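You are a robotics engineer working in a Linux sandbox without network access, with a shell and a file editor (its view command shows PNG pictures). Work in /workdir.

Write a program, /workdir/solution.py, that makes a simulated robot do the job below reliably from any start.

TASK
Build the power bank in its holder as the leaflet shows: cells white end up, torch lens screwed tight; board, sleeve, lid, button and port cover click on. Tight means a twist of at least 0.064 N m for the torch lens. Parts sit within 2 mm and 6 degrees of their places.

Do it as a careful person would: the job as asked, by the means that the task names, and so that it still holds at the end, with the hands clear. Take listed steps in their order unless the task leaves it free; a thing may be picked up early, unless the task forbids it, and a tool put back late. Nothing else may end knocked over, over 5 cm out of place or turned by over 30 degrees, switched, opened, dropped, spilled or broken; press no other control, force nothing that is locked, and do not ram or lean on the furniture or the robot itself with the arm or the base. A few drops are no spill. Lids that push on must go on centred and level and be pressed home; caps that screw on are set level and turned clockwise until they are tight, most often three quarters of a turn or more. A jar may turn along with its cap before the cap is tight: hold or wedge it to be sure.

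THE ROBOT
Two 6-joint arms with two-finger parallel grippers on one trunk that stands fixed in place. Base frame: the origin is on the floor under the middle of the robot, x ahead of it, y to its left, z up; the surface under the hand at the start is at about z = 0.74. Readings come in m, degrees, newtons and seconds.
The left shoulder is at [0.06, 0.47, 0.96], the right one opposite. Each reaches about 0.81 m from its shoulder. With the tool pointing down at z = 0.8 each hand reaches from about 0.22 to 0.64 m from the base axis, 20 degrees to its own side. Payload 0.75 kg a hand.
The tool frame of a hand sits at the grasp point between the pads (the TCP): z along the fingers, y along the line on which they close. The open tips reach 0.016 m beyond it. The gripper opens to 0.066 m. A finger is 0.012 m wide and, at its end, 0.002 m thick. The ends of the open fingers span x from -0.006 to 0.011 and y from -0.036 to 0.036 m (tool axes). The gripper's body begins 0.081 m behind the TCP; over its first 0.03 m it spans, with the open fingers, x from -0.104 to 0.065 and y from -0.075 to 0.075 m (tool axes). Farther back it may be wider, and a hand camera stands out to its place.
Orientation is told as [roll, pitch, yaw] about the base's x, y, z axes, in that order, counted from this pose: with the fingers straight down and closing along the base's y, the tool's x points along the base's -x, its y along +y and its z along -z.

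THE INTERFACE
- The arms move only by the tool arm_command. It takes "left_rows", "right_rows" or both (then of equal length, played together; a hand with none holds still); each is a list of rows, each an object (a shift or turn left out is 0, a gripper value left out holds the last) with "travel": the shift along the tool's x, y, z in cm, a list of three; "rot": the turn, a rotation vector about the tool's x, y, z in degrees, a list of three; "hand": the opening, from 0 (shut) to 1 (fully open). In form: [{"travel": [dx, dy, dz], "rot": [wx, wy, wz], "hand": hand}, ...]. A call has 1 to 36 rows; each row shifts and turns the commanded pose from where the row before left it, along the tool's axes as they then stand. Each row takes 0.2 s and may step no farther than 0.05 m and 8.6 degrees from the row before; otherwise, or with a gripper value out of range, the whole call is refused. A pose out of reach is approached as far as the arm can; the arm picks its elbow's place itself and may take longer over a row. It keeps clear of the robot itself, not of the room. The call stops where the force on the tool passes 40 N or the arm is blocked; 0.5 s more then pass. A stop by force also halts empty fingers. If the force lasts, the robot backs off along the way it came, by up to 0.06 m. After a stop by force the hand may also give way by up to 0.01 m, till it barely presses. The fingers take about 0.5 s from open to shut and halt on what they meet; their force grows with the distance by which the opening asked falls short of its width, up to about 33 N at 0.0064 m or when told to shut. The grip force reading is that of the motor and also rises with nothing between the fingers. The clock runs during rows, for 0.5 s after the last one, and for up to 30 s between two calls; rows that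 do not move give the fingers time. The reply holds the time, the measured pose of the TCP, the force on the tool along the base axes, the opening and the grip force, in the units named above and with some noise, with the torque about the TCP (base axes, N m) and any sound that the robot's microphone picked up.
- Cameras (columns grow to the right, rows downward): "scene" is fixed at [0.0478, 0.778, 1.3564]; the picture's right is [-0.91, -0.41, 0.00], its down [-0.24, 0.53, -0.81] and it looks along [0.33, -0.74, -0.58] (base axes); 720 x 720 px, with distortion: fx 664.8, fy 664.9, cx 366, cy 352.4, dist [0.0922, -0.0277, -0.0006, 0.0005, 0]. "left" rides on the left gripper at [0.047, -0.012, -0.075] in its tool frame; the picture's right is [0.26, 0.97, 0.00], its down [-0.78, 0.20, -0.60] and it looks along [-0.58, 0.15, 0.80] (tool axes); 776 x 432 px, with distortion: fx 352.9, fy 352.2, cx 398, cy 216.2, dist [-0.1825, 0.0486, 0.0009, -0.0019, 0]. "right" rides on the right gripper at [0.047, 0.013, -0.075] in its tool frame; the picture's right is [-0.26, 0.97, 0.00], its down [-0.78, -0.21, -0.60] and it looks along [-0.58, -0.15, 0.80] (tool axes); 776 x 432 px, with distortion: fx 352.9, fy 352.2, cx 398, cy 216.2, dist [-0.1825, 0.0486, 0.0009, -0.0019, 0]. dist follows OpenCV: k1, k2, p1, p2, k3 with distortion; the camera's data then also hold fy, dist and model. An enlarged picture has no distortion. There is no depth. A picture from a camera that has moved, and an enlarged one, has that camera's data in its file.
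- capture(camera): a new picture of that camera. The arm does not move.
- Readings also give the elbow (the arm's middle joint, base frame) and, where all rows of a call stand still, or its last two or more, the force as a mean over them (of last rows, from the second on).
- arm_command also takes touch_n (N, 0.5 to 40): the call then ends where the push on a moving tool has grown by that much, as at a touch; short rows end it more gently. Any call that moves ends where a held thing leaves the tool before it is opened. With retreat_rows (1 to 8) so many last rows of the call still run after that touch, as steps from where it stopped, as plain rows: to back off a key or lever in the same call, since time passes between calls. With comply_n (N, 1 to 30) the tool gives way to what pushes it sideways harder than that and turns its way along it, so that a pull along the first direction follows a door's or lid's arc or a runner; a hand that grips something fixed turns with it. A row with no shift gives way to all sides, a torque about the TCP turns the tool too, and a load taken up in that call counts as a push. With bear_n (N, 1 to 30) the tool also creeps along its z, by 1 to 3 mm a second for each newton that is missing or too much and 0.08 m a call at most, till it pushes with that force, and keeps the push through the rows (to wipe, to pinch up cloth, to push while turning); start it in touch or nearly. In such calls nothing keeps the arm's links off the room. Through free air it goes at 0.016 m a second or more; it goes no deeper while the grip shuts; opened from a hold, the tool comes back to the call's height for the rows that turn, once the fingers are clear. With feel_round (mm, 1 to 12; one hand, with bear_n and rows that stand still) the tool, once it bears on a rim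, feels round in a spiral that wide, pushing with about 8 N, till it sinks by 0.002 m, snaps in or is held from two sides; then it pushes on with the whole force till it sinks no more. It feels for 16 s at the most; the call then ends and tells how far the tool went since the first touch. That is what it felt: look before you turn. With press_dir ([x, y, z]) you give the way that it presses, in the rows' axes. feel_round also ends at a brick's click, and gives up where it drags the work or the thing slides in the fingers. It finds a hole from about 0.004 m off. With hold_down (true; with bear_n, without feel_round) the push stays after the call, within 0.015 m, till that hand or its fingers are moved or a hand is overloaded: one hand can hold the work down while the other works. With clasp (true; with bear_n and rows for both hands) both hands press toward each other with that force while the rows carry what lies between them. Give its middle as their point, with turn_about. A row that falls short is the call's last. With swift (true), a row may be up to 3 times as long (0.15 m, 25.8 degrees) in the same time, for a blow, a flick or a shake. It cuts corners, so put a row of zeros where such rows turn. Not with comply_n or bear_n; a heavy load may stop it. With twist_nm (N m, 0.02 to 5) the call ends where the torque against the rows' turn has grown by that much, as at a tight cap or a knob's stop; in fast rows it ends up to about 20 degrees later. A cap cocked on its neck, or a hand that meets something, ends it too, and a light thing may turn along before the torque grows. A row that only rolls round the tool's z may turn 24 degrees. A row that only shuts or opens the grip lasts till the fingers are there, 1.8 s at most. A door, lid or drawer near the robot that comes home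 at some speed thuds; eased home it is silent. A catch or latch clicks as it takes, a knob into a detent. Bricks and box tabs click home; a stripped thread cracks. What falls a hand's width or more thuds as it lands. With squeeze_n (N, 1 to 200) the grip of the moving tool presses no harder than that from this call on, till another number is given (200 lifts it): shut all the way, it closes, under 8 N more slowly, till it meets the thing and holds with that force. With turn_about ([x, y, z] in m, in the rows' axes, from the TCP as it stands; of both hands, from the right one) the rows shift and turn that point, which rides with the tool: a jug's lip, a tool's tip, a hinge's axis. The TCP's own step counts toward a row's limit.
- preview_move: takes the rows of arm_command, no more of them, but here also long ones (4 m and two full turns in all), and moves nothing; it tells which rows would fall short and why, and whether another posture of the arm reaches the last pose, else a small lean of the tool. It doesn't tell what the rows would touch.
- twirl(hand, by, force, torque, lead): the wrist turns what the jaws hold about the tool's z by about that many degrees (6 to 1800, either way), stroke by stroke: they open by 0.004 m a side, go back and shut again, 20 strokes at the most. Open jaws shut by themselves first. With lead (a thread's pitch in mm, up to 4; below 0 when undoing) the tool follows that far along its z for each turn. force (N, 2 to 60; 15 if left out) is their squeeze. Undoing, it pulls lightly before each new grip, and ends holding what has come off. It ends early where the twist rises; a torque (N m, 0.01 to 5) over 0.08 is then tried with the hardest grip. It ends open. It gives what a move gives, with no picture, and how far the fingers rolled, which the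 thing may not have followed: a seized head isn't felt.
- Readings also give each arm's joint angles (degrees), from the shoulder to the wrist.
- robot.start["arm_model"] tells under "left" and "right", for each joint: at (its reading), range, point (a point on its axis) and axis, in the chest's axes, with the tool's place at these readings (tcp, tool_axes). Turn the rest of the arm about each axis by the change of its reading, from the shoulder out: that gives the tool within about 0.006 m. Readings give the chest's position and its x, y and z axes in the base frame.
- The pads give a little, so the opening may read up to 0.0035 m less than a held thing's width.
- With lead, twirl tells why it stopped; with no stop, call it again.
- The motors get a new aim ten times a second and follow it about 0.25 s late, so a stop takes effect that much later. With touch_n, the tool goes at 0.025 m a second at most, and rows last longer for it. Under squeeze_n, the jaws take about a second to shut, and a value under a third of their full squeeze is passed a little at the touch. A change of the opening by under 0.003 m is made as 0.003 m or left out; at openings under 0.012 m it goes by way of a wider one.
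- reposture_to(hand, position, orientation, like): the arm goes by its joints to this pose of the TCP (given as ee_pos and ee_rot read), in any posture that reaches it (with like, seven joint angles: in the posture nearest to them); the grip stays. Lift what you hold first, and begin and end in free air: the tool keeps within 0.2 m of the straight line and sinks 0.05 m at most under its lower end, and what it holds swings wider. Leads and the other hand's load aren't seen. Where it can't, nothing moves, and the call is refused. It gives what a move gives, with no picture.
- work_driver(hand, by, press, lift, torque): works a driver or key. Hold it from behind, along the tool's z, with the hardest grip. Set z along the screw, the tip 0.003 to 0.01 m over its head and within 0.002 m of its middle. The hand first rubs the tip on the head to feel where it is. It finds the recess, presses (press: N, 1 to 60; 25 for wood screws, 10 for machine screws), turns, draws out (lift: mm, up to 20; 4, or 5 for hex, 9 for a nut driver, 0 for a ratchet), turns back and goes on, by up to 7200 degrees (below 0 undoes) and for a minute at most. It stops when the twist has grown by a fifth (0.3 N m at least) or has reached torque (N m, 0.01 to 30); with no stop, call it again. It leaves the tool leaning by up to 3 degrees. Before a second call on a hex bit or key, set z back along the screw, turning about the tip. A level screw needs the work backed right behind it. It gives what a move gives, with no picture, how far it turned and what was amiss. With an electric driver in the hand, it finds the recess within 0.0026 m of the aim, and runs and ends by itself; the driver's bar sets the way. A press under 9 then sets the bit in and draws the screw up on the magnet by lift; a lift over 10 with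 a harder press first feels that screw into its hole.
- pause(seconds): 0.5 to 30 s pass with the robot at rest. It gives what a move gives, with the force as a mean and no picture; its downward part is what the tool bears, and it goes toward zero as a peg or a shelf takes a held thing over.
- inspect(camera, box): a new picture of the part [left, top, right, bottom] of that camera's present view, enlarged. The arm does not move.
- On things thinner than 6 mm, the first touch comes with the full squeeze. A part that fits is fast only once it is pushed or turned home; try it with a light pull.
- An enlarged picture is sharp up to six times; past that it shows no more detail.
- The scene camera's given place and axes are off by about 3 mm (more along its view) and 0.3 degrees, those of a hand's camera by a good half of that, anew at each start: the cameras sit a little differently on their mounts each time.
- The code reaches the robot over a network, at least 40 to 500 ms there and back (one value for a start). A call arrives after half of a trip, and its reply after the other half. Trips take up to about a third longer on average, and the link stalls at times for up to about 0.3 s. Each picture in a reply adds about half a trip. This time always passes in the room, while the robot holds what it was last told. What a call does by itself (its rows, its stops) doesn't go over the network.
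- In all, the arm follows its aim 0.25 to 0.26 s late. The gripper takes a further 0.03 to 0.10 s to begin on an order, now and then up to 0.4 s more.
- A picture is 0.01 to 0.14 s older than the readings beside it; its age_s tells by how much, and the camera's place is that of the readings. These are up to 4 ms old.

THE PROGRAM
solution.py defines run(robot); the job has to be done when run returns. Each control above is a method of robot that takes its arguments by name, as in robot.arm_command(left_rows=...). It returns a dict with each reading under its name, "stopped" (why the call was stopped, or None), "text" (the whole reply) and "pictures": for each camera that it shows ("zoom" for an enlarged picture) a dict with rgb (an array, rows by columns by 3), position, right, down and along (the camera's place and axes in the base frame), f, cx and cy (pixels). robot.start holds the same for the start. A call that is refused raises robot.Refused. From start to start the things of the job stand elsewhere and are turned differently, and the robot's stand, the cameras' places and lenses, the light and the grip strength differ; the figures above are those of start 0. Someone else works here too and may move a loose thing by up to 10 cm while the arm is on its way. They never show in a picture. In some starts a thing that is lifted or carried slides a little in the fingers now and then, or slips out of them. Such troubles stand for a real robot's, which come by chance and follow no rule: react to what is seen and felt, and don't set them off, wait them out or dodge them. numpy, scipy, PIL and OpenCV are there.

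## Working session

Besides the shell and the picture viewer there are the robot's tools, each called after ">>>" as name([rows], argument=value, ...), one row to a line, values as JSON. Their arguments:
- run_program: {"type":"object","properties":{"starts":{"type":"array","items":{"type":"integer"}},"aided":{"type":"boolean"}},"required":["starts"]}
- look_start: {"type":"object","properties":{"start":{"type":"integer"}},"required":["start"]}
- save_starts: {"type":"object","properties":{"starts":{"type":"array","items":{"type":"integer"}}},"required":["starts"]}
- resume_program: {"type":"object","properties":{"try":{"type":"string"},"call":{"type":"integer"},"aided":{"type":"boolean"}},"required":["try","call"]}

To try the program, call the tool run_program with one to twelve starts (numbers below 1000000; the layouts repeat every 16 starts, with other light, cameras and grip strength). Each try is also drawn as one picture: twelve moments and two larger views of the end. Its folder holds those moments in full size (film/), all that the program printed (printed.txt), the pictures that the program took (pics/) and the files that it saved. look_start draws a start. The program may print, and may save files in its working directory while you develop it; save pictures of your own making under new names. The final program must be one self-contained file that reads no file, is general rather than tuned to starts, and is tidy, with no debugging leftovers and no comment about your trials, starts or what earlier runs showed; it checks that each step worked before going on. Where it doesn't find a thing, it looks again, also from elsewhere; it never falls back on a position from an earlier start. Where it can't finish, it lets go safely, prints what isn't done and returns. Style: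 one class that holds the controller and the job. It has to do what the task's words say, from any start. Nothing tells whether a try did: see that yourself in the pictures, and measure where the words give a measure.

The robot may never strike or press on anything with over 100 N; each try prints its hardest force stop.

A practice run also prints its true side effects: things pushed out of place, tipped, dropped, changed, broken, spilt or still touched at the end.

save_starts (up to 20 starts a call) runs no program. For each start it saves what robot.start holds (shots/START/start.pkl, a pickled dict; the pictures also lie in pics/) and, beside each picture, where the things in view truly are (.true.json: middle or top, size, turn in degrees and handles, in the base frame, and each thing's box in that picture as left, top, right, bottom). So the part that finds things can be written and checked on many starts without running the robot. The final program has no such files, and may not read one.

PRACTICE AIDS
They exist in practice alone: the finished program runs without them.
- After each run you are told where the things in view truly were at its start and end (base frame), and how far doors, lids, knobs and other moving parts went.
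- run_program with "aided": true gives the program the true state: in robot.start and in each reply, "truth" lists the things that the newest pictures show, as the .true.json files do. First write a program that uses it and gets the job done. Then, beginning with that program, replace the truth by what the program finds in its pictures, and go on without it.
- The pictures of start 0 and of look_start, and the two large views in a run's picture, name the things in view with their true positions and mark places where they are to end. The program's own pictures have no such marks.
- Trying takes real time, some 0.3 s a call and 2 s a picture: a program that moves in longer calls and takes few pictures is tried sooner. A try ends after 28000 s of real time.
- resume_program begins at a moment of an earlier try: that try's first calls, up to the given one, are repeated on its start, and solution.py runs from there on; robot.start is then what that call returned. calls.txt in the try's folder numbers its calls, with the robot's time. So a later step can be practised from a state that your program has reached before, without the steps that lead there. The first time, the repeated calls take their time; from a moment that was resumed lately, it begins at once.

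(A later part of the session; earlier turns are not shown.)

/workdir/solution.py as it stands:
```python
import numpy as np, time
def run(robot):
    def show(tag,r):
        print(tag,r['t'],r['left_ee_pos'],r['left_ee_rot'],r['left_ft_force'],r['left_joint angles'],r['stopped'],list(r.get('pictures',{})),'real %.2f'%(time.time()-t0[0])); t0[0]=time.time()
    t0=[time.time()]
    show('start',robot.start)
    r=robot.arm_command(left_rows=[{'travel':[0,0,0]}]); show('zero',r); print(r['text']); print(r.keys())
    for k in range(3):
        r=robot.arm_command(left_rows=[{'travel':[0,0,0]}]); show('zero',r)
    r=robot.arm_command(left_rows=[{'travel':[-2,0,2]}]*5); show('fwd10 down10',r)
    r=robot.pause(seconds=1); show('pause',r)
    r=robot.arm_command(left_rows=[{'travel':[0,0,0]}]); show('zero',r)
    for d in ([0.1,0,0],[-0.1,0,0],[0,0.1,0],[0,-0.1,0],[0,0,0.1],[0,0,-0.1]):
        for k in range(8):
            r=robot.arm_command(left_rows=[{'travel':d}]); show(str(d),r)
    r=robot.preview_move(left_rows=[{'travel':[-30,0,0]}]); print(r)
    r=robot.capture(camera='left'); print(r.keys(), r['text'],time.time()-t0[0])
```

>>> run_program(starts=[1])

```text
start 1: the program ran to its end; ended at 45 s after 57 calls; force stops 0; side effects: none; picture: runs/005_start1/film.png
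truly, at the start (base frame, m): blue contact plate middle [0.401, -0.06, 0.752], turned -94.0 degrees; deep cell frame middle [0.407, 0.142, 0.752], turned -98.0 degrees; round cell middle [0.557, 0.377, 0.776], turned -90.0 degrees; round cell middle [0.557, 0.341, 0.776], turned -90.0 degrees; round cell middle [0.557, 0.305, 0.776], turned -90.0 degrees; round cell middle [0.557, 0.269, 0.776], turned -90.0 degrees; round cell middle [0.588, 0.192, 0.772], turned 165.0 degrees; round cell middle [0.419, 0.412, 0.772], turned 161.0 degrees; round cell middle [0.458, 0.241, 0.772], turned -157.0 degrees; round cell middle [0.519, 0.305, 0.776], turned -90.0 degrees; round cell middle [0.519, 0.269, 0.776], turned -90.0 degrees; round cell middle [0.519, 0.233, 0.776], turned -90.0 degrees; shallow cell frame middle [0.442, -0.353, 0.746], turned 15.0 degrees; red contact plate middle [0.489, -0.066, 0.756], turned -94.0 degrees; charger board middle [0.709, -0.255, 0.747], turned 106.0 degrees; power bank sleeve middle [0.576, -0.25, 0.781], turned -75.0 degrees
truly, at the end (base frame, m): blue contact plate middle [0.401, -0.06, 0.752], turned -94.0 degrees; deep cell frame middle [0.407, 0.142, 0.752], turned -98.0 degrees; round cell middle [0.557, 0.377, 0.776], turned -90.0 degrees; round cell middle [0.557, 0.341, 0.776], turned -90.0 degrees; round cell middle [0.557, 0.305, 0.776], turned -90.0 degrees; round cell middle [0.557, 0.269, 0.776], turned -90.0 degrees; round cell middle [0.588, 0.192, 0.772], turned 165.0 degrees; round cell middle [0.419, 0.412, 0.772], turned 161.0 degrees; round cell middle [0.458, 0.241, 0.772], turned -157.0 degrees; round cell middle [0.519, 0.305, 0.776], turned -90.0 degrees; round cell middle [0.519, 0.269, 0.776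], turned -90.0 degrees; round cell middle [0.519, 0.233, 0.776], turned -90.0 degrees; shallow cell frame middle [0.442, -0.353, 0.746], turned 15.0 degrees; red contact plate middle [0.489, -0.066, 0.756], turned -94.0 degrees; charger board middle [0.709, -0.255, 0.747], turned 106.0 degrees; power bank sleeve middle [0.576, -0.25, 0.781], turned -75.0 degrees
0, 71.7, 0.0, 77.9, 42.0] None [] real 0.83
[0, 0, 0.1] 33.5 [0.4263, 0.1351, 0.9182] [0.6, 0.6, -0.3] [-0.7, 1.4, 0.3] [42.5, 31.3, 0.0, 71.6, 0.0, 77.9, 42.1] None [] real 0.75
[0, 0, 0.1] 34.3 [0.4264, 0.1349, 0.9181] [0.6, 0.5, -0.3] [0.3, 0.3, 1.2] [42.5, 31.4, 0.0, 71.6, 0.0, 77.8, 42.1] None [] real 1.44
[0, 0, 0.1] 35.1 [0.4269, 0.1345, 0.9177] [0.5, 0.4, -0.3] [0.0, 0.3, 1.0] [42.5, 31.4, 0.0, 71.6, 0.0, 77.7, 42.1] None [] real 0.78
[0, 0, 0.1] 35.9 [0.4268, 0.1343, 0.9163] [0.5, 0.5, -0.3] [-0.3, 1.5, 0.5] [42.5, 31.5, 0.0, 71.7, 0.0, 77.5, 42.1] None [] real 0.85
[0, 0, 0.1] 36.7 [0.4274, 0.1341, 0.9155] [0.4, 0.4, -0.3] [0.7, -0.5, 0.8] [42.5, 31.6, 0.0, 71.7, 0.0, 77.3, 42.1] None [] real 0.73
[0, 0, 0.1] 37.4 [0.4277, 0.1338, 0.9152] [0.4, 0.3, -0.3] [1.3, -0.1, 0.8] [42.5, 31.6, 0.0, 71.8, 0.0, 77.2, 42.1] None [] real 0.87
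[0, 0, 0.1] 38.2 [0.4269, 0.1344, 0.9134] [0.4, 0.4, -0.3] [1.0, -0.7, 1.2] [42.5, 31.6, 0.0, 72.1, 0.0, 76.9, 42.1] None [] real 0.74
[0, 0, -0.1] 39.0 [0.4268, 0.1344, 0.9132] [0.4, 0.4, -0.3] [-0.1, 0.3, 1.0] [42.5, 31.6, 0.0, 72.1, 0.0, 76.9, 42.1] None [] real 0.66
[0, 0, -0.1] 39.8 [0.4268, 0.1344, 0.9131] [0.4, 0.4, -0.3] [0.4, 0.9, 1.0] [42.5, 31.6, 0.0, 72.2, 0.0, 76.9, 42.1] None [] real 1.55
[0, 0, -0.1] 40.5 [0.4267, 0.1345, 0.913] [0.5, 0.4, -0.3] [-1.1, 1.7, -0.5] [42.5, 31.6, 0.0, 72.2, 0.0, 76.9, 42.1] None [] real 0.76
[0, 0, -0.1] 41.3 [0.4265, 0.1348, 0.9131] [0.6, 0.5, -0.3] [-0.9, 1.1, -0.3] [42.5, 31.6, 0.0, 72.2, 0.0, 77.0, 42.1] None [] real 0.66
[0, 0, -0.1] 42.1 [0.4258, 0.1354, 0.9133] [0.7, 0.7, -0.3] [-1.8, 1.5, -0.1] [42.5, 31.6, 0.0, 72.1, 0.0, 77.4, 42.1] None [] real 0.55
[0, 0, -0.1] 42.9 [0.4258, 0.1353, 0.9134] [0.7, 0.7, -0.3] [-1.9, 2.1, -0.9] [42.5, 31.6, 0.0, 72.1, 0.0, 77.4, 42.1] None [] real 0.55
[0, 0, -0.1] 43.7 [0.4256, 0.1355, 0.9138] [0.8, 0.8, -0.3] [-1.9, 1.7, -0.9] [42.5, 31.6, 0.0, 72.0, 0.0, 77.6, 42.1] None [] real 0.66
[0, 0, -0.1] 44.5 [0.4259, 0.135, 0.9157] [0.8, 0.8, -0.3] [-2.1, 1.5, -1.2] [42.5, 31.6, 0.0, 71.6, 0.0, 77.9, 42.1] None [] real 0.65
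{'stopped': None, 'text': 'left hand would fall short: row 1 (row 1: the arm is stretched; short by 0.194 m and 0.0 degrees; no clear posture reaches the last pose from here)', 'left hand would fall short': 'row 1 (row 1: the arm is stretched; short by 0.194 m and 0.0 degrees; no clear posture reaches the last pose from here)', 'pictures': {}}
dict_keys(['stopped', 'text', 'taken', 'pictures']) taken 2.248647928237915
```

View /workdir/dev/v/a.png

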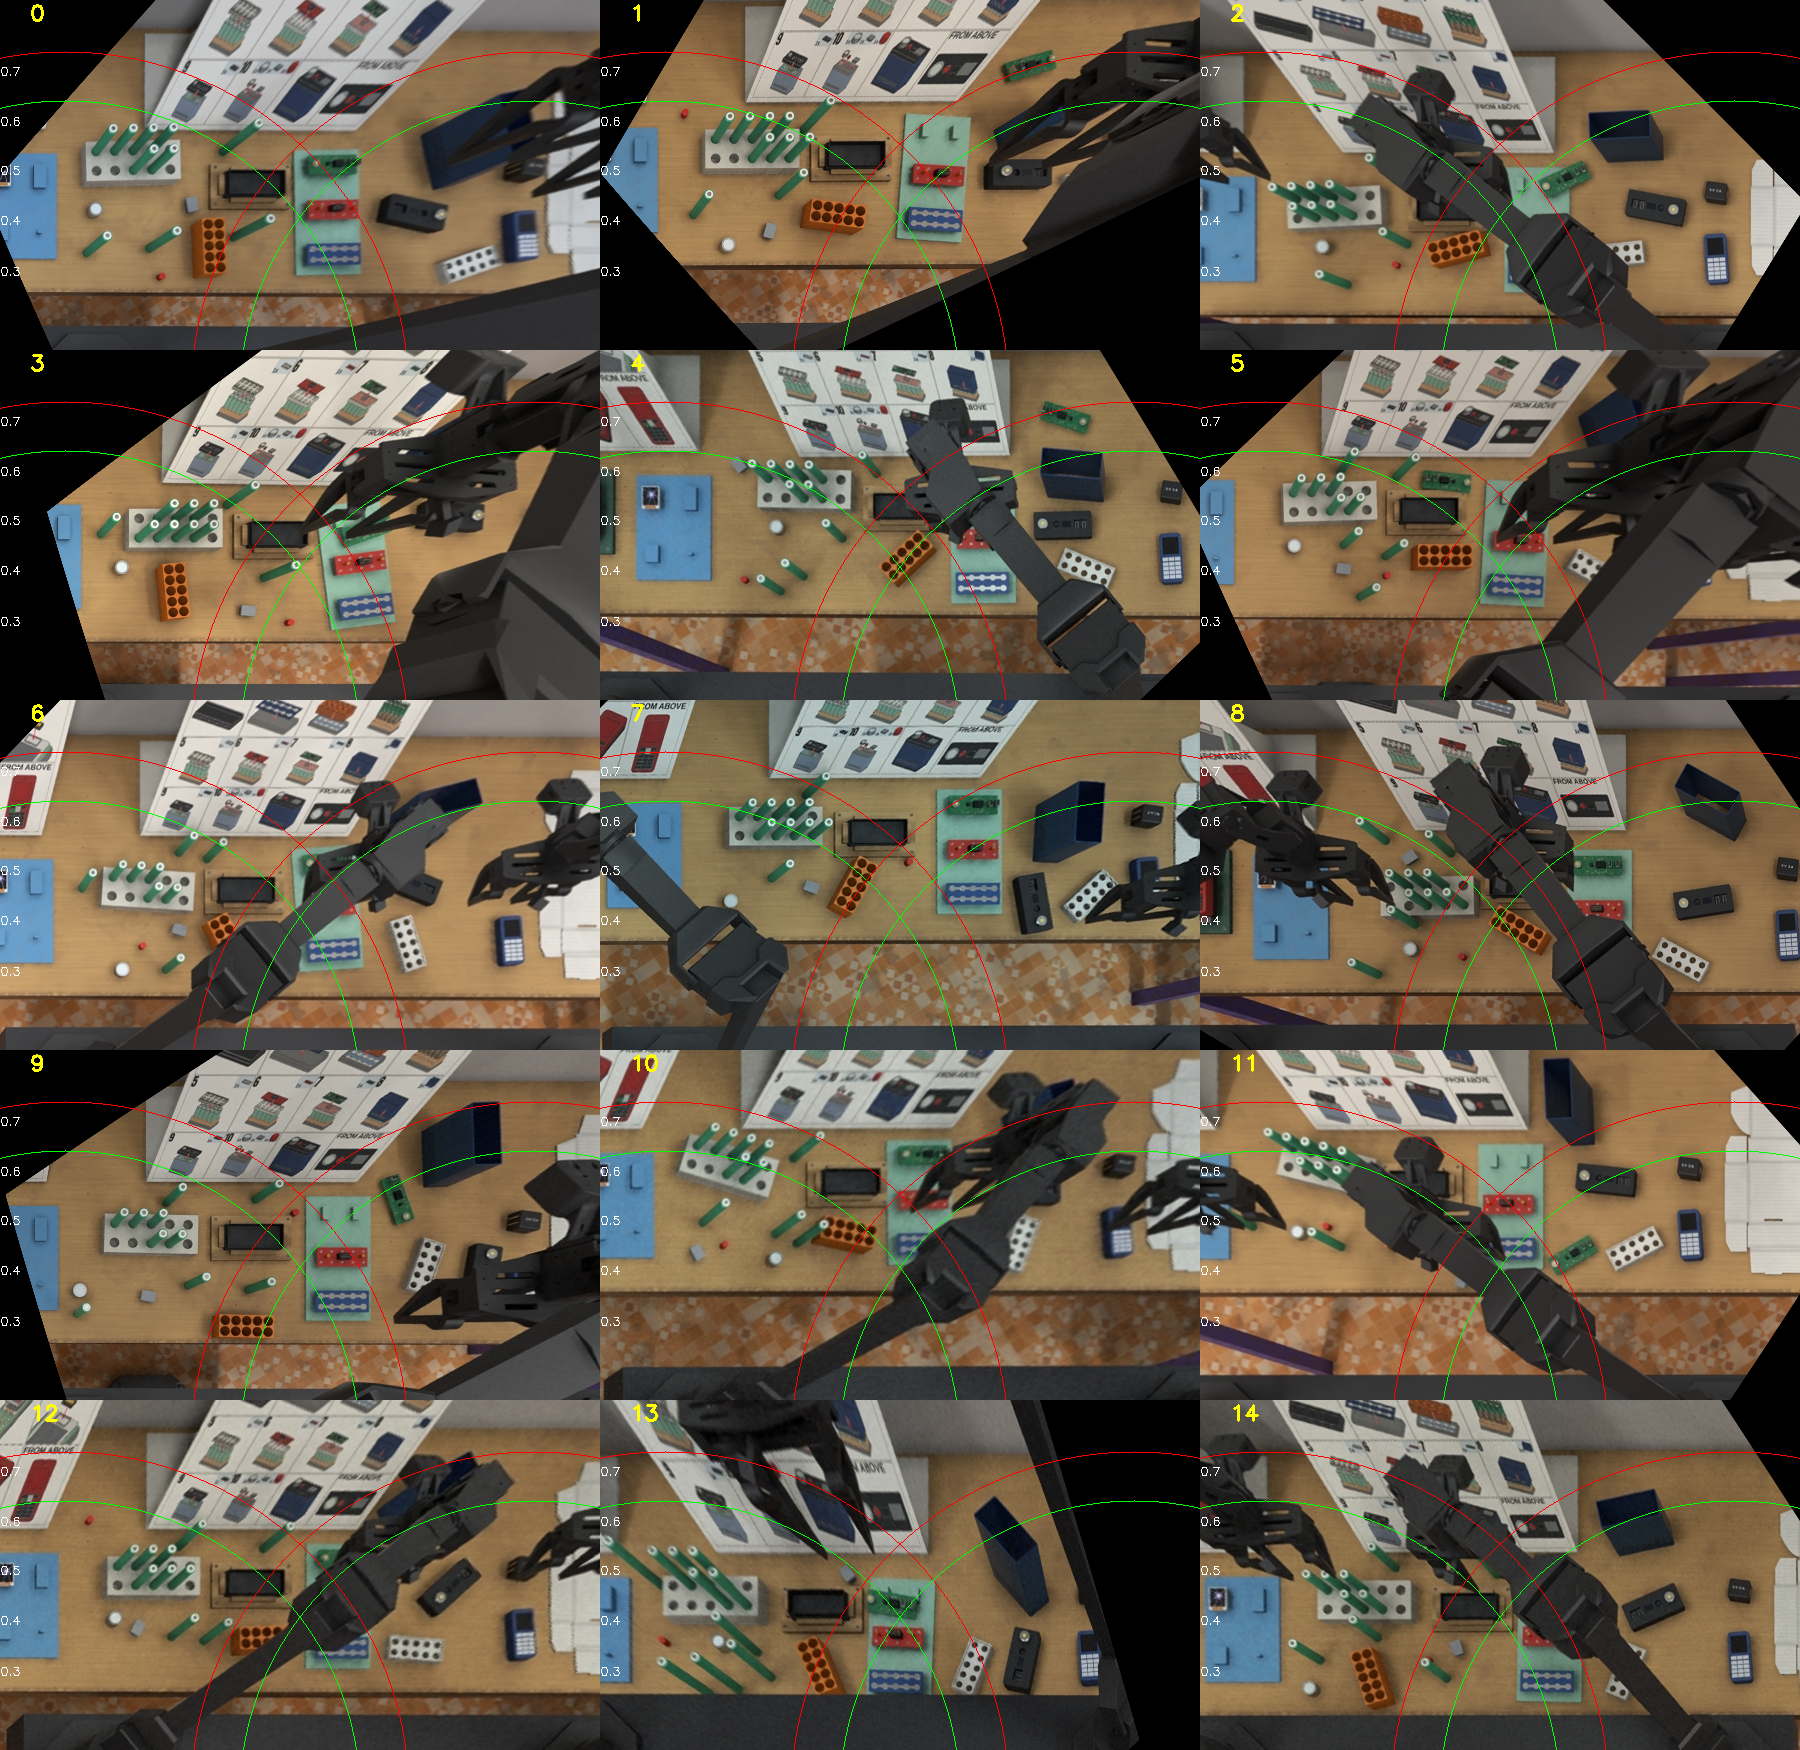

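```bash
cd /workdir; cat runs/005*/printed.txt
```

```text
start 0.0 [0.3268, 0.134, 1.018] [0.7, 0.5, -0.2] [-0.2, 0.3, -0.3] [51.6, 14.5, 0.0, 79.0, 0.0, 87.4, 51.3] None ['scene', 'right', 'left'] real 0.00
zero 0.8 [0.3267, 0.1341, 1.018] [0.7, 0.5, -0.2] [-1.2, 0.6, -0.3] [51.6, 14.5, 0.0, 79.0, 0.0, 87.5, 51.3] None [] real 0.73
t: 0.8
left_ee_pos: [0.3267, 0.1341, 1.018]
left_ee_rot: [0.7, 0.5, -0.2]
left_ft_force: [-1.2, 0.6, -0.3]
left_mean force: [-0.51, 0.89, -0.73]
left_torque: [-0.06, -0.05, -0.01]
left_width: 0.066
left_gripper_force: 0.0
left_joint angles: [51.6, 14.5, 0.0, 79.0, 0.0, 87.5, 51.3]
left_elbow: [0.142, 0.3658, 1.236]
right_ee_pos: [0.3217, -0.1453, 1.065]
right_ee_rot: [-0.8, 0.5, 0.2]
right_ft_force: [-0.2, -0.8, -0.6]
right_mean force: [-0.29, -0.13, 0.04]
right_torque: [0.05, 0.02, 0.02]
right_width: 0.066
right_gripper_force: 0.0
right_joint angles: [51.2, 12.1, 0.0, 73.3, -0.1, 95.5, 50.9]
right_elbow: [0.1361, -0.375, 1.241]
left joints allow a turn about the tool's z of: [220.0, -120.0]
chest position: [-0.0, 0.0001, 0.96]
chest axes: [[1.0, 0.0, 0.0], [0.0, 1.0, 0.0], [0.0, 0.0, 1.0]]
dict_keys(['stopped', 'text', 't', 'left_ee_pos', 'left_ee_rot', 'left_ft_force', 'left_mean force', 'left_torque', 'left_width', 'left_gripper_force', 'left_joint angles', 'left_elbow', 'right_ee_pos', 'right_ee_rot', 'right_ft_force', 'right_mean force', 'right_torque', 'right_width', 'right_gripper_force', 'right_joint angles', 'right_elbow', "left joints allow a turn about the tool's z of", 'chest position', 'chest axes', 'pictures'])
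zero 1.6 [0.3267, 0.134, 1.0181] [0.7, 0.5, -0.2] [-1.3, 1.1, -0.2] [51.6, 14.5, 0.0, 79.0, 0.0, 87.5, 51.3] None [] real 0.66
zero 2.3 [0.3267, 0.134, 1.0182] [0.7, 0.5, -0.2] [-0.2, 0.5, -0.1] [51.6, 14.5, 0.0, 78.9, 0.0, 87.5, 51.3] None [] real 0.58
zero 3.1 [0.3268, 0.134, 1.0182] [0.7, 0.5, -0.2] [0.4, 0.9, -0.9] [51.6, 14.5, 0.0, 78.9, 0.0, 87.5, 51.3] None [] real 0.66
fwd10 down10 4.7 [0.4235, 0.1355, 0.9191] [0.9, 1.0, -0.1] [-1.9, 2.8, 0.2] [42.6, 31.1, 0.0, 71.8, 0.0, 78.4, 42.5] None [] real 1.08
pause 6.3 [0.4239, 0.1351, 0.9189] [0.8, 0.9, -0.2] [-2.3, 1.8, -0.5] [42.6, 31.2, 0.0, 71.7, 0.0, 78.3, 42.4] None [] real 1.14
zero 7.1 [0.4239, 0.1351, 0.9187] [0.8, 0.9, -0.2] [-2.2, 1.9, -0.5] [42.6, 31.2, 0.0, 71.7, 0.0, 78.3, 42.4] None [] real 1.57
[0.1, 0, 0] 7.8 [0.424, 0.135, 0.9188] [0.8, 0.8, -0.2] [-1.5, 1.7, 0.0] [42.6, 31.2, 0.0, 71.7, 0.0, 78.3, 42.4] None [] real 0.53
[0.1, 0, 0] 8.6 [0.4243, 0.1348, 0.9188] [0.7, 0.8, -0.2] [-1.0, 0.6, 0.8] [42.6, 31.2, 0.0, 71.6, 0.0, 78.2, 42.4] None [] real 0.64
[0.1, 0, 0] 9.4 [0.4246, 0.1345, 0.9186] [0.7, 0.7, -0.2] [0.1, -1.4, 0.1] [42.6, 31.2, 0.0, 71.7, 0.0, 78.1, 42.4] None [] real 0.61
[0.1, 0, 0] 10.2 [0.4246, 0.1344, 0.9182] [0.7, 0.7, -0.2] [2.7, -1.3, 1.6] [42.6, 31.3, 0.0, 71.7, 0.0, 78.0, 42.4] None [] real 0.69
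[0.1, 0, 0] 11.0 [0.423, 0.1348, 0.9161] [0.8, 0.9, -0.2] [2.2, -1.9, 0.0] [42.7, 31.3, 0.0, 72.2, 0.0, 77.8, 42.4] None [] real 0.87
[0.1, 0, 0] 11.7 [0.422, 0.1343, 0.9153] [0.9, 0.9, -0.2] [2.3, -1.8, 0.8] [42.8, 31.3, 0.0, 72.4, 0.0, 77.7, 42.5] None [] real 0.63
[0.1, 0, 0] 12.5 [0.4207, 0.134, 0.9142] [1.0, 1.0, -0.3] [2.8, -2.1, 0.8] [43.0, 31.2, 0.0, 72.6, 0.0, 77.7, 42.6] None [] real 1.58
[0.1, 0, 0] 13.3 [0.4196, 0.1341, 0.9128] [1.1, 1.1, -0.3] [2.3, -3.6, 0.7] [43.1, 31.2, 0.0, 72.9, 0.0, 77.5, 42.8] None [] real 0.67
[-0.1, 0, 0] 14.1 [0.4193, 0.1343, 0.9123] [1.1, 1.2, -0.3] [1.8, -1.4, 0.6] [43.1, 31.2, 0.0, 73.0, 0.0, 77.4, 42.8] None [] real 0.74
[-0.1, 0, 0] 14.9 [0.4193, 0.1343, 0.9123] [1.1, 1.1, -0.3] [1.6, -1.3, -0.8] [43.1, 31.2, 0.0, 73.0, 0.0, 77.4, 42.8] None [] real 0.68
[-0.1, 0, 0] 15.6 [0.4193, 0.1344, 0.9124] [1.1, 1.1, -0.3] [-0.2, -0.2, -0.6] [43.1, 31.2, 0.0, 73.0, 0.0, 77.4, 42.8] None [] real 0.71
[-0.1, 0, 0] 16.4 [0.4194, 0.1343, 0.9125] [1.1, 1.1, -0.3] [-0.4, 0.6, -0.6] [43.1, 31.2, 0.0, 73.0, 0.0, 77.4, 42.7] None [] real 0.67
[-0.1, 0, 0] 17.2 [0.4205, 0.1345, 0.9135] [0.9, 1.0, -0.2] [-2.2, 1.3, -1.0] [42.9, 31.2, 0.0, 72.8, 0.0, 77.4, 42.7] None [] real 0.67
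[-0.1, 0, 0] 18.0 [0.4225, 0.1342, 0.9156] [0.8, 0.8, -0.2] [-2.1, 3.1, -0.9] [42.8, 31.2, 0.0, 72.4, 0.0, 77.5, 42.6] None [] real 1.58
[-0.1, 0, 0] 18.8 [0.4228, 0.1338, 0.9163] [0.7, 0.7, -0.2] [-2.0, 1.6, -0.3] [42.8, 31.2, 0.0, 72.2, 0.0, 77.6, 42.5] None [] real 0.81
[-0.1, 0, 0] 19.5 [0.4249, 0.1336, 0.9184] [0.5, 0.5, -0.2] [-3.6, 2.9, 0.0] [42.7, 31.3, 0.0, 71.7, 0.0, 77.8, 42.4] None [] real 0.93
[0, 0.1, 0] 20.3 [0.4251, 0.1337, 0.9184] [0.5, 0.5, -0.2] [-0.7, 0.6, 0.4] [42.7, 31.3, 0.0, 71.6, 0.0, 77.8, 42.4] None [] real 0.82
[0, 0.1, 0] 21.1 [0.4261, 0.1348, 0.9182] [0.6, 0.6, -0.2] [1.4, -0.8, 1.2] [42.5, 31.3, 0.0, 71.7, 0.0, 77.8, 42.2] None [] real 0.68
[0, 0.1, 0] 21.9 [0.4262, 0.1351, 0.9181] [0.6, 0.6, -0.2] [1.1, -0.9, 0.8] [42.4, 31.3, 0.0, 71.7, 0.0, 77.8, 42.2] None [] real 0.54
[0, 0.1, 0] 22.6 [0.4253, 0.1364, 0.9165] [0.8, 0.8, -0.2] [1.1, -1.2, 0.7] [42.4, 31.3, 0.0, 72.0, 0.0, 77.8, 42.1] None [] real 0.75
[0, 0.1, 0] 23.4 [0.4247, 0.1374, 0.9148] [0.9, 1.0, -0.2] [1.6, -1.8, 0.6] [42.4, 31.3, 0.0, 72.4, 0.0, 77.7, 42.1] None [] real 1.55
[0, 0.1, 0] 24.2 [0.425, 0.1391, 0.9132] [1.0, 1.1, -0.2] [2.1, -3.6, 0.2] [42.2, 31.3, 0.0, 72.7, 0.0, 77.6, 41.9] None [] real 0.81
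[0, 0.1, 0] 25.0 [0.4249, 0.1393, 0.913] [1.1, 1.1, -0.2] [3.2, -2.2, 1.0] [42.2, 31.3, 0.0, 72.7, 0.0, 77.5, 41.9] None [] real 0.80
[0, 0.1, 0] 25.8 [0.4254, 0.1406, 0.9126] [1.1, 1.2, -0.2] [2.6, -2.0, 1.2] [42.0, 31.3, 0.0, 72.8, 0.0, 77.5, 41.8] None [] real 1.00
[0, -0.1, 0] 26.5 [0.4253, 0.1406, 0.9126] [1.1, 1.2, -0.2] [1.4, -0.8, -0.4] [42.0, 31.3, 0.0, 72.8, 0.0, 77.5, 41.8] None [] real 0.80
[0, -0.1, 0] 27.3 [0.4253, 0.1406, 0.9127] [1.1, 1.2, -0.2] [-0.7, 0.6, -1.2] [42.0, 31.3, 0.0, 72.8, 0.0, 77.5, 41.8] None [] real 0.78
[0, -0.1, 0] 28.1 [0.4254, 0.1406, 0.9129] [1.1, 1.1, -0.2] [0.1, 0.7, -0.6] [42.0, 31.3, 0.0, 72.8, 0.0, 77.5, 41.8] None [] real 0.65
[0, -0.1, 0] 28.9 [0.4256, 0.1402, 0.9135] [1.0, 1.1, -0.2] [-1.2, 1.9, -0.8] [42.1, 31.3, 0.0, 72.7, 0.0, 77.5, 41.8] None [] real 1.67
[0, -0.1, 0] 29.6 [0.4268, 0.1386, 0.916] [0.8, 0.8, -0.2] [-3.0, 0.9, -0.3] [42.1, 31.2, 0.0, 72.2, 0.0, 77.7, 41.8] None [] real 0.80
[0, -0.1, 0] 30.4 [0.4262, 0.1378, 0.9161] [0.8, 0.8, -0.3] [-1.4, 2.1, -0.9] [42.2, 31.3, 0.0, 72.2, 0.0, 77.7, 41.9] None [] real 0.78
[0, -0.1, 0] 31.2 [0.4264, 0.1361, 0.9179] [0.6, 0.6, -0.3] [-2.7, 1.6, -0.6] [42.4, 31.3, 0.0, 71.8, 0.0, 77.8, 42.0] None [] real 0.68
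[0, -0.1, 0] 32.0 [0.4267, 0.1358, 0.9183] [0.6, 0.6, -0.3] [-2.1, 2.5, -0.7] [42.4, 31.3, 0.0, 71.7, 0.0, 77.9, 42.0] None [] real 0.61
[0, 0, 0.1] 32.8 [0.4268, 0.1356, 0.9182] [0.6, 0.6, -0.3] [-2.5, 3.8, -0.8] [42.4, 31.3, 0.0, 71.7, 0.0, 77.9, 42.0] None [] real 0.83
[0, 0, 0.1] 33.5 [0.4263, 0.1351, 0.9182] [0.6, 0.6, -0.3] [-0.7, 1.4, 0.3] [42.5, 31.3, 0.0, 71.6, 0.0, 77.9, 42.1] None [] real 0.75
[0, 0, 0.1] 34.3 [0.4264, 0.1349, 0.9181] [0.6, 0.5, -0.3] [0.3, 0.3, 1.2] [42.5, 31.4, 0.0, 71.6, 0.0, 77.8, 42.1] None [] real 1.44
[0, 0, 0.1] 35.1 [0.4269, 0.1345, 0.9177] [0.5, 0.4, -0.3] [0.0, 0.3, 1.0] [42.5, 31.4, 0.0, 71.6, 0.0, 77.7, 42.1] None [] real 0.78
[0, 0, 0.1] 35.9 [0.4268, 0.1343, 0.9163] [0.5, 0.5, -0.3] [-0.3, 1.5, 0.5] [42.5, 31.5, 0.0, 71.7, 0.0, 77.5, 42.1] None [] real 0.85
[0, 0, 0.1] 36.7 [0.4274, 0.1341, 0.9155] [0.4, 0.4, -0.3] [0.7, -0.5, 0.8] [42.5, 31.6, 0.0, 71.7, 0.0, 77.3, 42.1] None [] real 0.73
[0, 0, 0.1] 37.4 [0.4277, 0.1338, 0.9152] [0.4, 0.3, -0.3] [1.3, -0.1, 0.8] [42.5, 31.6, 0.0, 71.8, 0.0, 77.2, 42.1] None [] real 0.87
[0, 0, 0.1] 38.2 [0.4269, 0.1344, 0.9134] [0.4, 0.4, -0.3] [1.0, -0.7, 1.2] [42.5, 31.6, 0.0, 72.1, 0.0, 76.9, 42.1] None [] real 0.74
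[0, 0, -0.1] 39.0 [0.4268, 0.1344, 0.9132] [0.4, 0.4, -0.3] [-0.1, 0.3, 1.0] [42.5, 31.6, 0.0, 72.1, 0.0, 76.9, 42.1] None [] real 0.66
[0, 0, -0.1] 39.8 [0.4268, 0.1344, 0.9131] [0.4, 0.4, -0.3] [0.4, 0.9, 1.0] [42.5, 31.6, 0.0, 72.2, 0.0, 76.9, 42.1] None [] real 1.55
[0, 0, -0.1] 40.5 [0.4267, 0.1345, 0.913] [0.5, 0.4, -0.3] [-1.1, 1.7, -0.5] [42.5, 31.6, 0.0, 72.2, 0.0, 76.9, 42.1] None [] real 0.76
[0, 0, -0.1] 41.3 [0.4265, 0.1348, 0.9131] [0.6, 0.5, -0.3] [-0.9, 1.1, -0.3] [42.5, 31.6, 0.0, 72.2, 0.0, 77.0, 42.1] None [] real 0.66
[0, 0, -0.1] 42.1 [0.4258, 0.1354, 0.9133] [0.7, 0.7, -0.3] [-1.8, 1.5, -0.1] [42.5, 31.6, 0.0, 72.1, 0.0, 77.4, 42.1] None [] real 0.55
[0, 0, -0.1] 42.9 [0.4258, 0.1353, 0.9134] [0.7, 0.7, -0.3] [-1.9, 2.1, -0.9] [42.5, 31.6, 0.0, 72.1, 0.0, 77.4, 42.1] None [] real 0.55
[0, 0, -0.1] 43.7 [0.4256, 0.1355, 0.9138] [0.8, 0.8, -0.3] [-1.9, 1.7, -0.9] [42.5, 31.6, 0.0, 72.0, 0.0, 77.6, 42.1] None [] real 0.66
[0, 0, -0.1] 44.5 [0.4259, 0.135, 0.9157] [0.8, 0.8, -0.3] [-2.1, 1.5, -1.2] [42.5, 31.6, 0.0, 71.6, 0.0, 77.9, 42.1] None [] real 0.65
{'stopped': None, 'text': 'left hand would fall short: row 1 (row 1: the arm is stretched; short by 0.194 m and 0.0 degrees; no clear posture reaches the last pose from here)', 'left hand would fall short': 'row 1 (row 1: the arm is stretched; short by 0.194 m and 0.0 degrees; no clear posture reaches the last pose from here)', 'pictures': {}}
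dict_keys(['stopped', 'text', 'taken', 'pictures']) taken 2.248647928237915
```

```bash
cd /workdir; cat > dev/kin.py <<'E'
import numpy as np, cv2, pickle, json, time
from scipy.spatial.transform import Rotation as Rot
DEG=np.pi/180
DOWN=np.diag([-1.,1.,-1.])
def rv(v): return cv2.Rodrigues(np.asarray(v,float))[0]
def logr(R): return Rot.from_matrix(R).as_rotvec()
def pose(R=None,p=(0,0,0)):
    T=np.eye(4)
    if R is not None: T[:3,:3]=R
    T[:3,3]=p; return T
def inv(T): return pose(T[:3,:3].T,-T[:3,:3].T@T[:3,3])
def rz(a): return rv([0,0,a])
def ry(a): return rv([0,a,0])
def rx(a): return rv([a,0,0])
def rpy(r): return Rot.from_euler('xyz',r,degrees=True).as_matrix()@DOWN
def read_pose(r,h): return pose(rpy(r[h+'_ee_rot']),r[h+'_ee_pos'])
J6=[0,1,3,4,5,6]
class Kin:
    def __init__(s,start,h):
        m=start['arm_model'][h]; c=np.array([0,0,0.96])
        s.q0=np.array(m['at'])[J6]*DEG; s.P=np.array(m['point'])[J6]+c
        s.A=np.array(m['axis'])[J6]; s.A/=np.linalg.norm(s.A,axis=1)[:,None]
        u,_,v=np.linalg.svd(np.array(m['tool_axes']).T)
        s.T0=pose(u@v,np.array(m['tcp'])+c); s.lim=np.array(m['range'])[J6]*DEG
    def fk(s,q,jac=False):
        T=np.eye(4); As=[];Ps=[]
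        for i in range(6):
            As.append(T[:3,:3]@s.A[i]); Ps.append(T[:3,:3]@s.P[i]+T[:3,3])
            R=rv(s.A[i]*(q[i]-s.q0[i])); T=T@pose(R,s.P[i]-R@s.P[i])
        T=T@s.T0
        if not jac: return T
        As=np.array(As);Ps=np.array(Ps)
        return T,np.vstack([np.cross(As,T[:3,3]-Ps).T,As.T])
    def ik(s,T,q):
        q=q.copy()
        for _ in range(30):
            F,J=s.fk(q,True); e=np.r_[T[:3,3]-F[:3,3],logr(T[:3,:3]@F[:3,:3].T)]
            if np.abs(e).max()<1e-8: break
            d=np.linalg.solve(J.T@J+1e-8*np.eye(6),J.T@e); q+=d/max(1,np.abs(d).max()/0.3)
        return q
def rowto(A,B):
    D=inv(A)@B
    return {'travel':[float(x) for x in D[:3,3]*100],'rot':[float(x) for x in logr(D[:3,:3])/DEG]}
def line(A,B,step=0.04,turn=8*DEG):
    w=logr(A[:3,:3].T@B[:3,:3]); d=B[:3,3]-A[:3,3]
    n=int(max(1,np.ceil(np.linalg.norm(d)/step),np.ceil(np.linalg.norm(w)/turn)))
    return [pose(A[:3,:3]@rv(w*k/n),A[:3,3]+d*k/n) for k in range(1,n+1)]
class Bot:
    def __init__(s,robot):
        s.r=robot; s.last=robot.start; s.log=[]
        s.C={h:read_pose(robot.start,h) for h in('left','right')}
        s.K={h:Kin(robot.start,h) for h in('left','right')}
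    def play(s,h,Ts,hand=None,**kw):
        for i in range(0,len(Ts),36):
            rows=[]
            for T in Ts[i:i+36]:
                rows.append(rowto(s.C[h],T)); s.C[h]=T
            if hand is not None: rows[0]['hand']=hand
            s.last=s.r.arm_command(**{h+'_rows':rows},**kw)
            s.log.append(('move',h,s.C[h].copy(),{k:v for k,v in s.last.items() if k not in('pictures',)}))
            if s.last['stopped']: print('STOP',s.last['stopped'])
        return s.last
    def goto(s,h,T,still=1,**kw): return s.play(h,line(s.C[h],T)+[T]*still,**kw)
    def pic(s,cam,box=None):
        r=s.r.capture(camera=cam) if box is None else s.r.inspect(camera=cam,box=box)
        p=list(r['pictures'].values())[0]
        s.log.append(('pic',cam,box,p,{k:v for k,v in s.last.items() if k!='pictures'},r.get('truth'))); return p
    def save(s,name='log.pkl'): pickle.dump((s.r.start,s.log),open(name,'wb'))
def tool(p,yaw=0,lean=0,roll=0): return pose(rz(yaw*DEG)@DOWN@ry(lean*DEG)@rx(roll*DEG),p)
E
cat > dev/e2.py <<'E'
def run(robot):
    b=Bot(robot); t0=time.time()
    th={t['name']:t for t in robot.start['truth']}
    red=np.array(th['red contact plate']['centre'])
    H=np.array([red[0]+0.035,red[1]+0.17,0.75])
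    b.goto('right',tool([0.30,-0.42,1.05]))
    b.pic('scene')
    D=np.array(th['deep cell frame']['centre'])
    M=(H+D)/2
    for k,(c,dz,yaw,lean) in enumerate([(M,0.14,0,0),(M,0.14,-45,0),(M,0.14,-90,0),(H,0.11,-90,0),(H,0.11,-90,-20),(M,0.14,0,0),(M,0.14,45,0),(M,0.14,90,0),(H,0.11,90,0),(H,0.11,90,20),(M,0.14,0,0),(D,0.11,0,0),(M,0.14,0,0),(M,0.22,0,0)]):
        T=tool(c+[0,0,dz],yaw,lean); T[:2,3]+=T[:2,0]*0.06*(lean==0)
        r=b.goto('left',T,still=2)
        b.pic('left')
        print(k,r['t'],np.round(T[:3,3],4),r['left_ee_pos'],r['left_ee_rot'],r['left_joint angles'],time.time()-t0)
    p=b.pic('left',[0,0,776,432]); print({k:(v if k!='rgb' else v.shape) for k,v in p.items()},time.time()-t0)
    p=b.pic('left',[300,100,500,300]); print({k:(v if k!='rgb' else v.shape) for k,v in p.items()},time.time()-t0)
    b.save()
E
cat dev/kin.py dev/e2.py > solution.py
```

```text
(no output)
```

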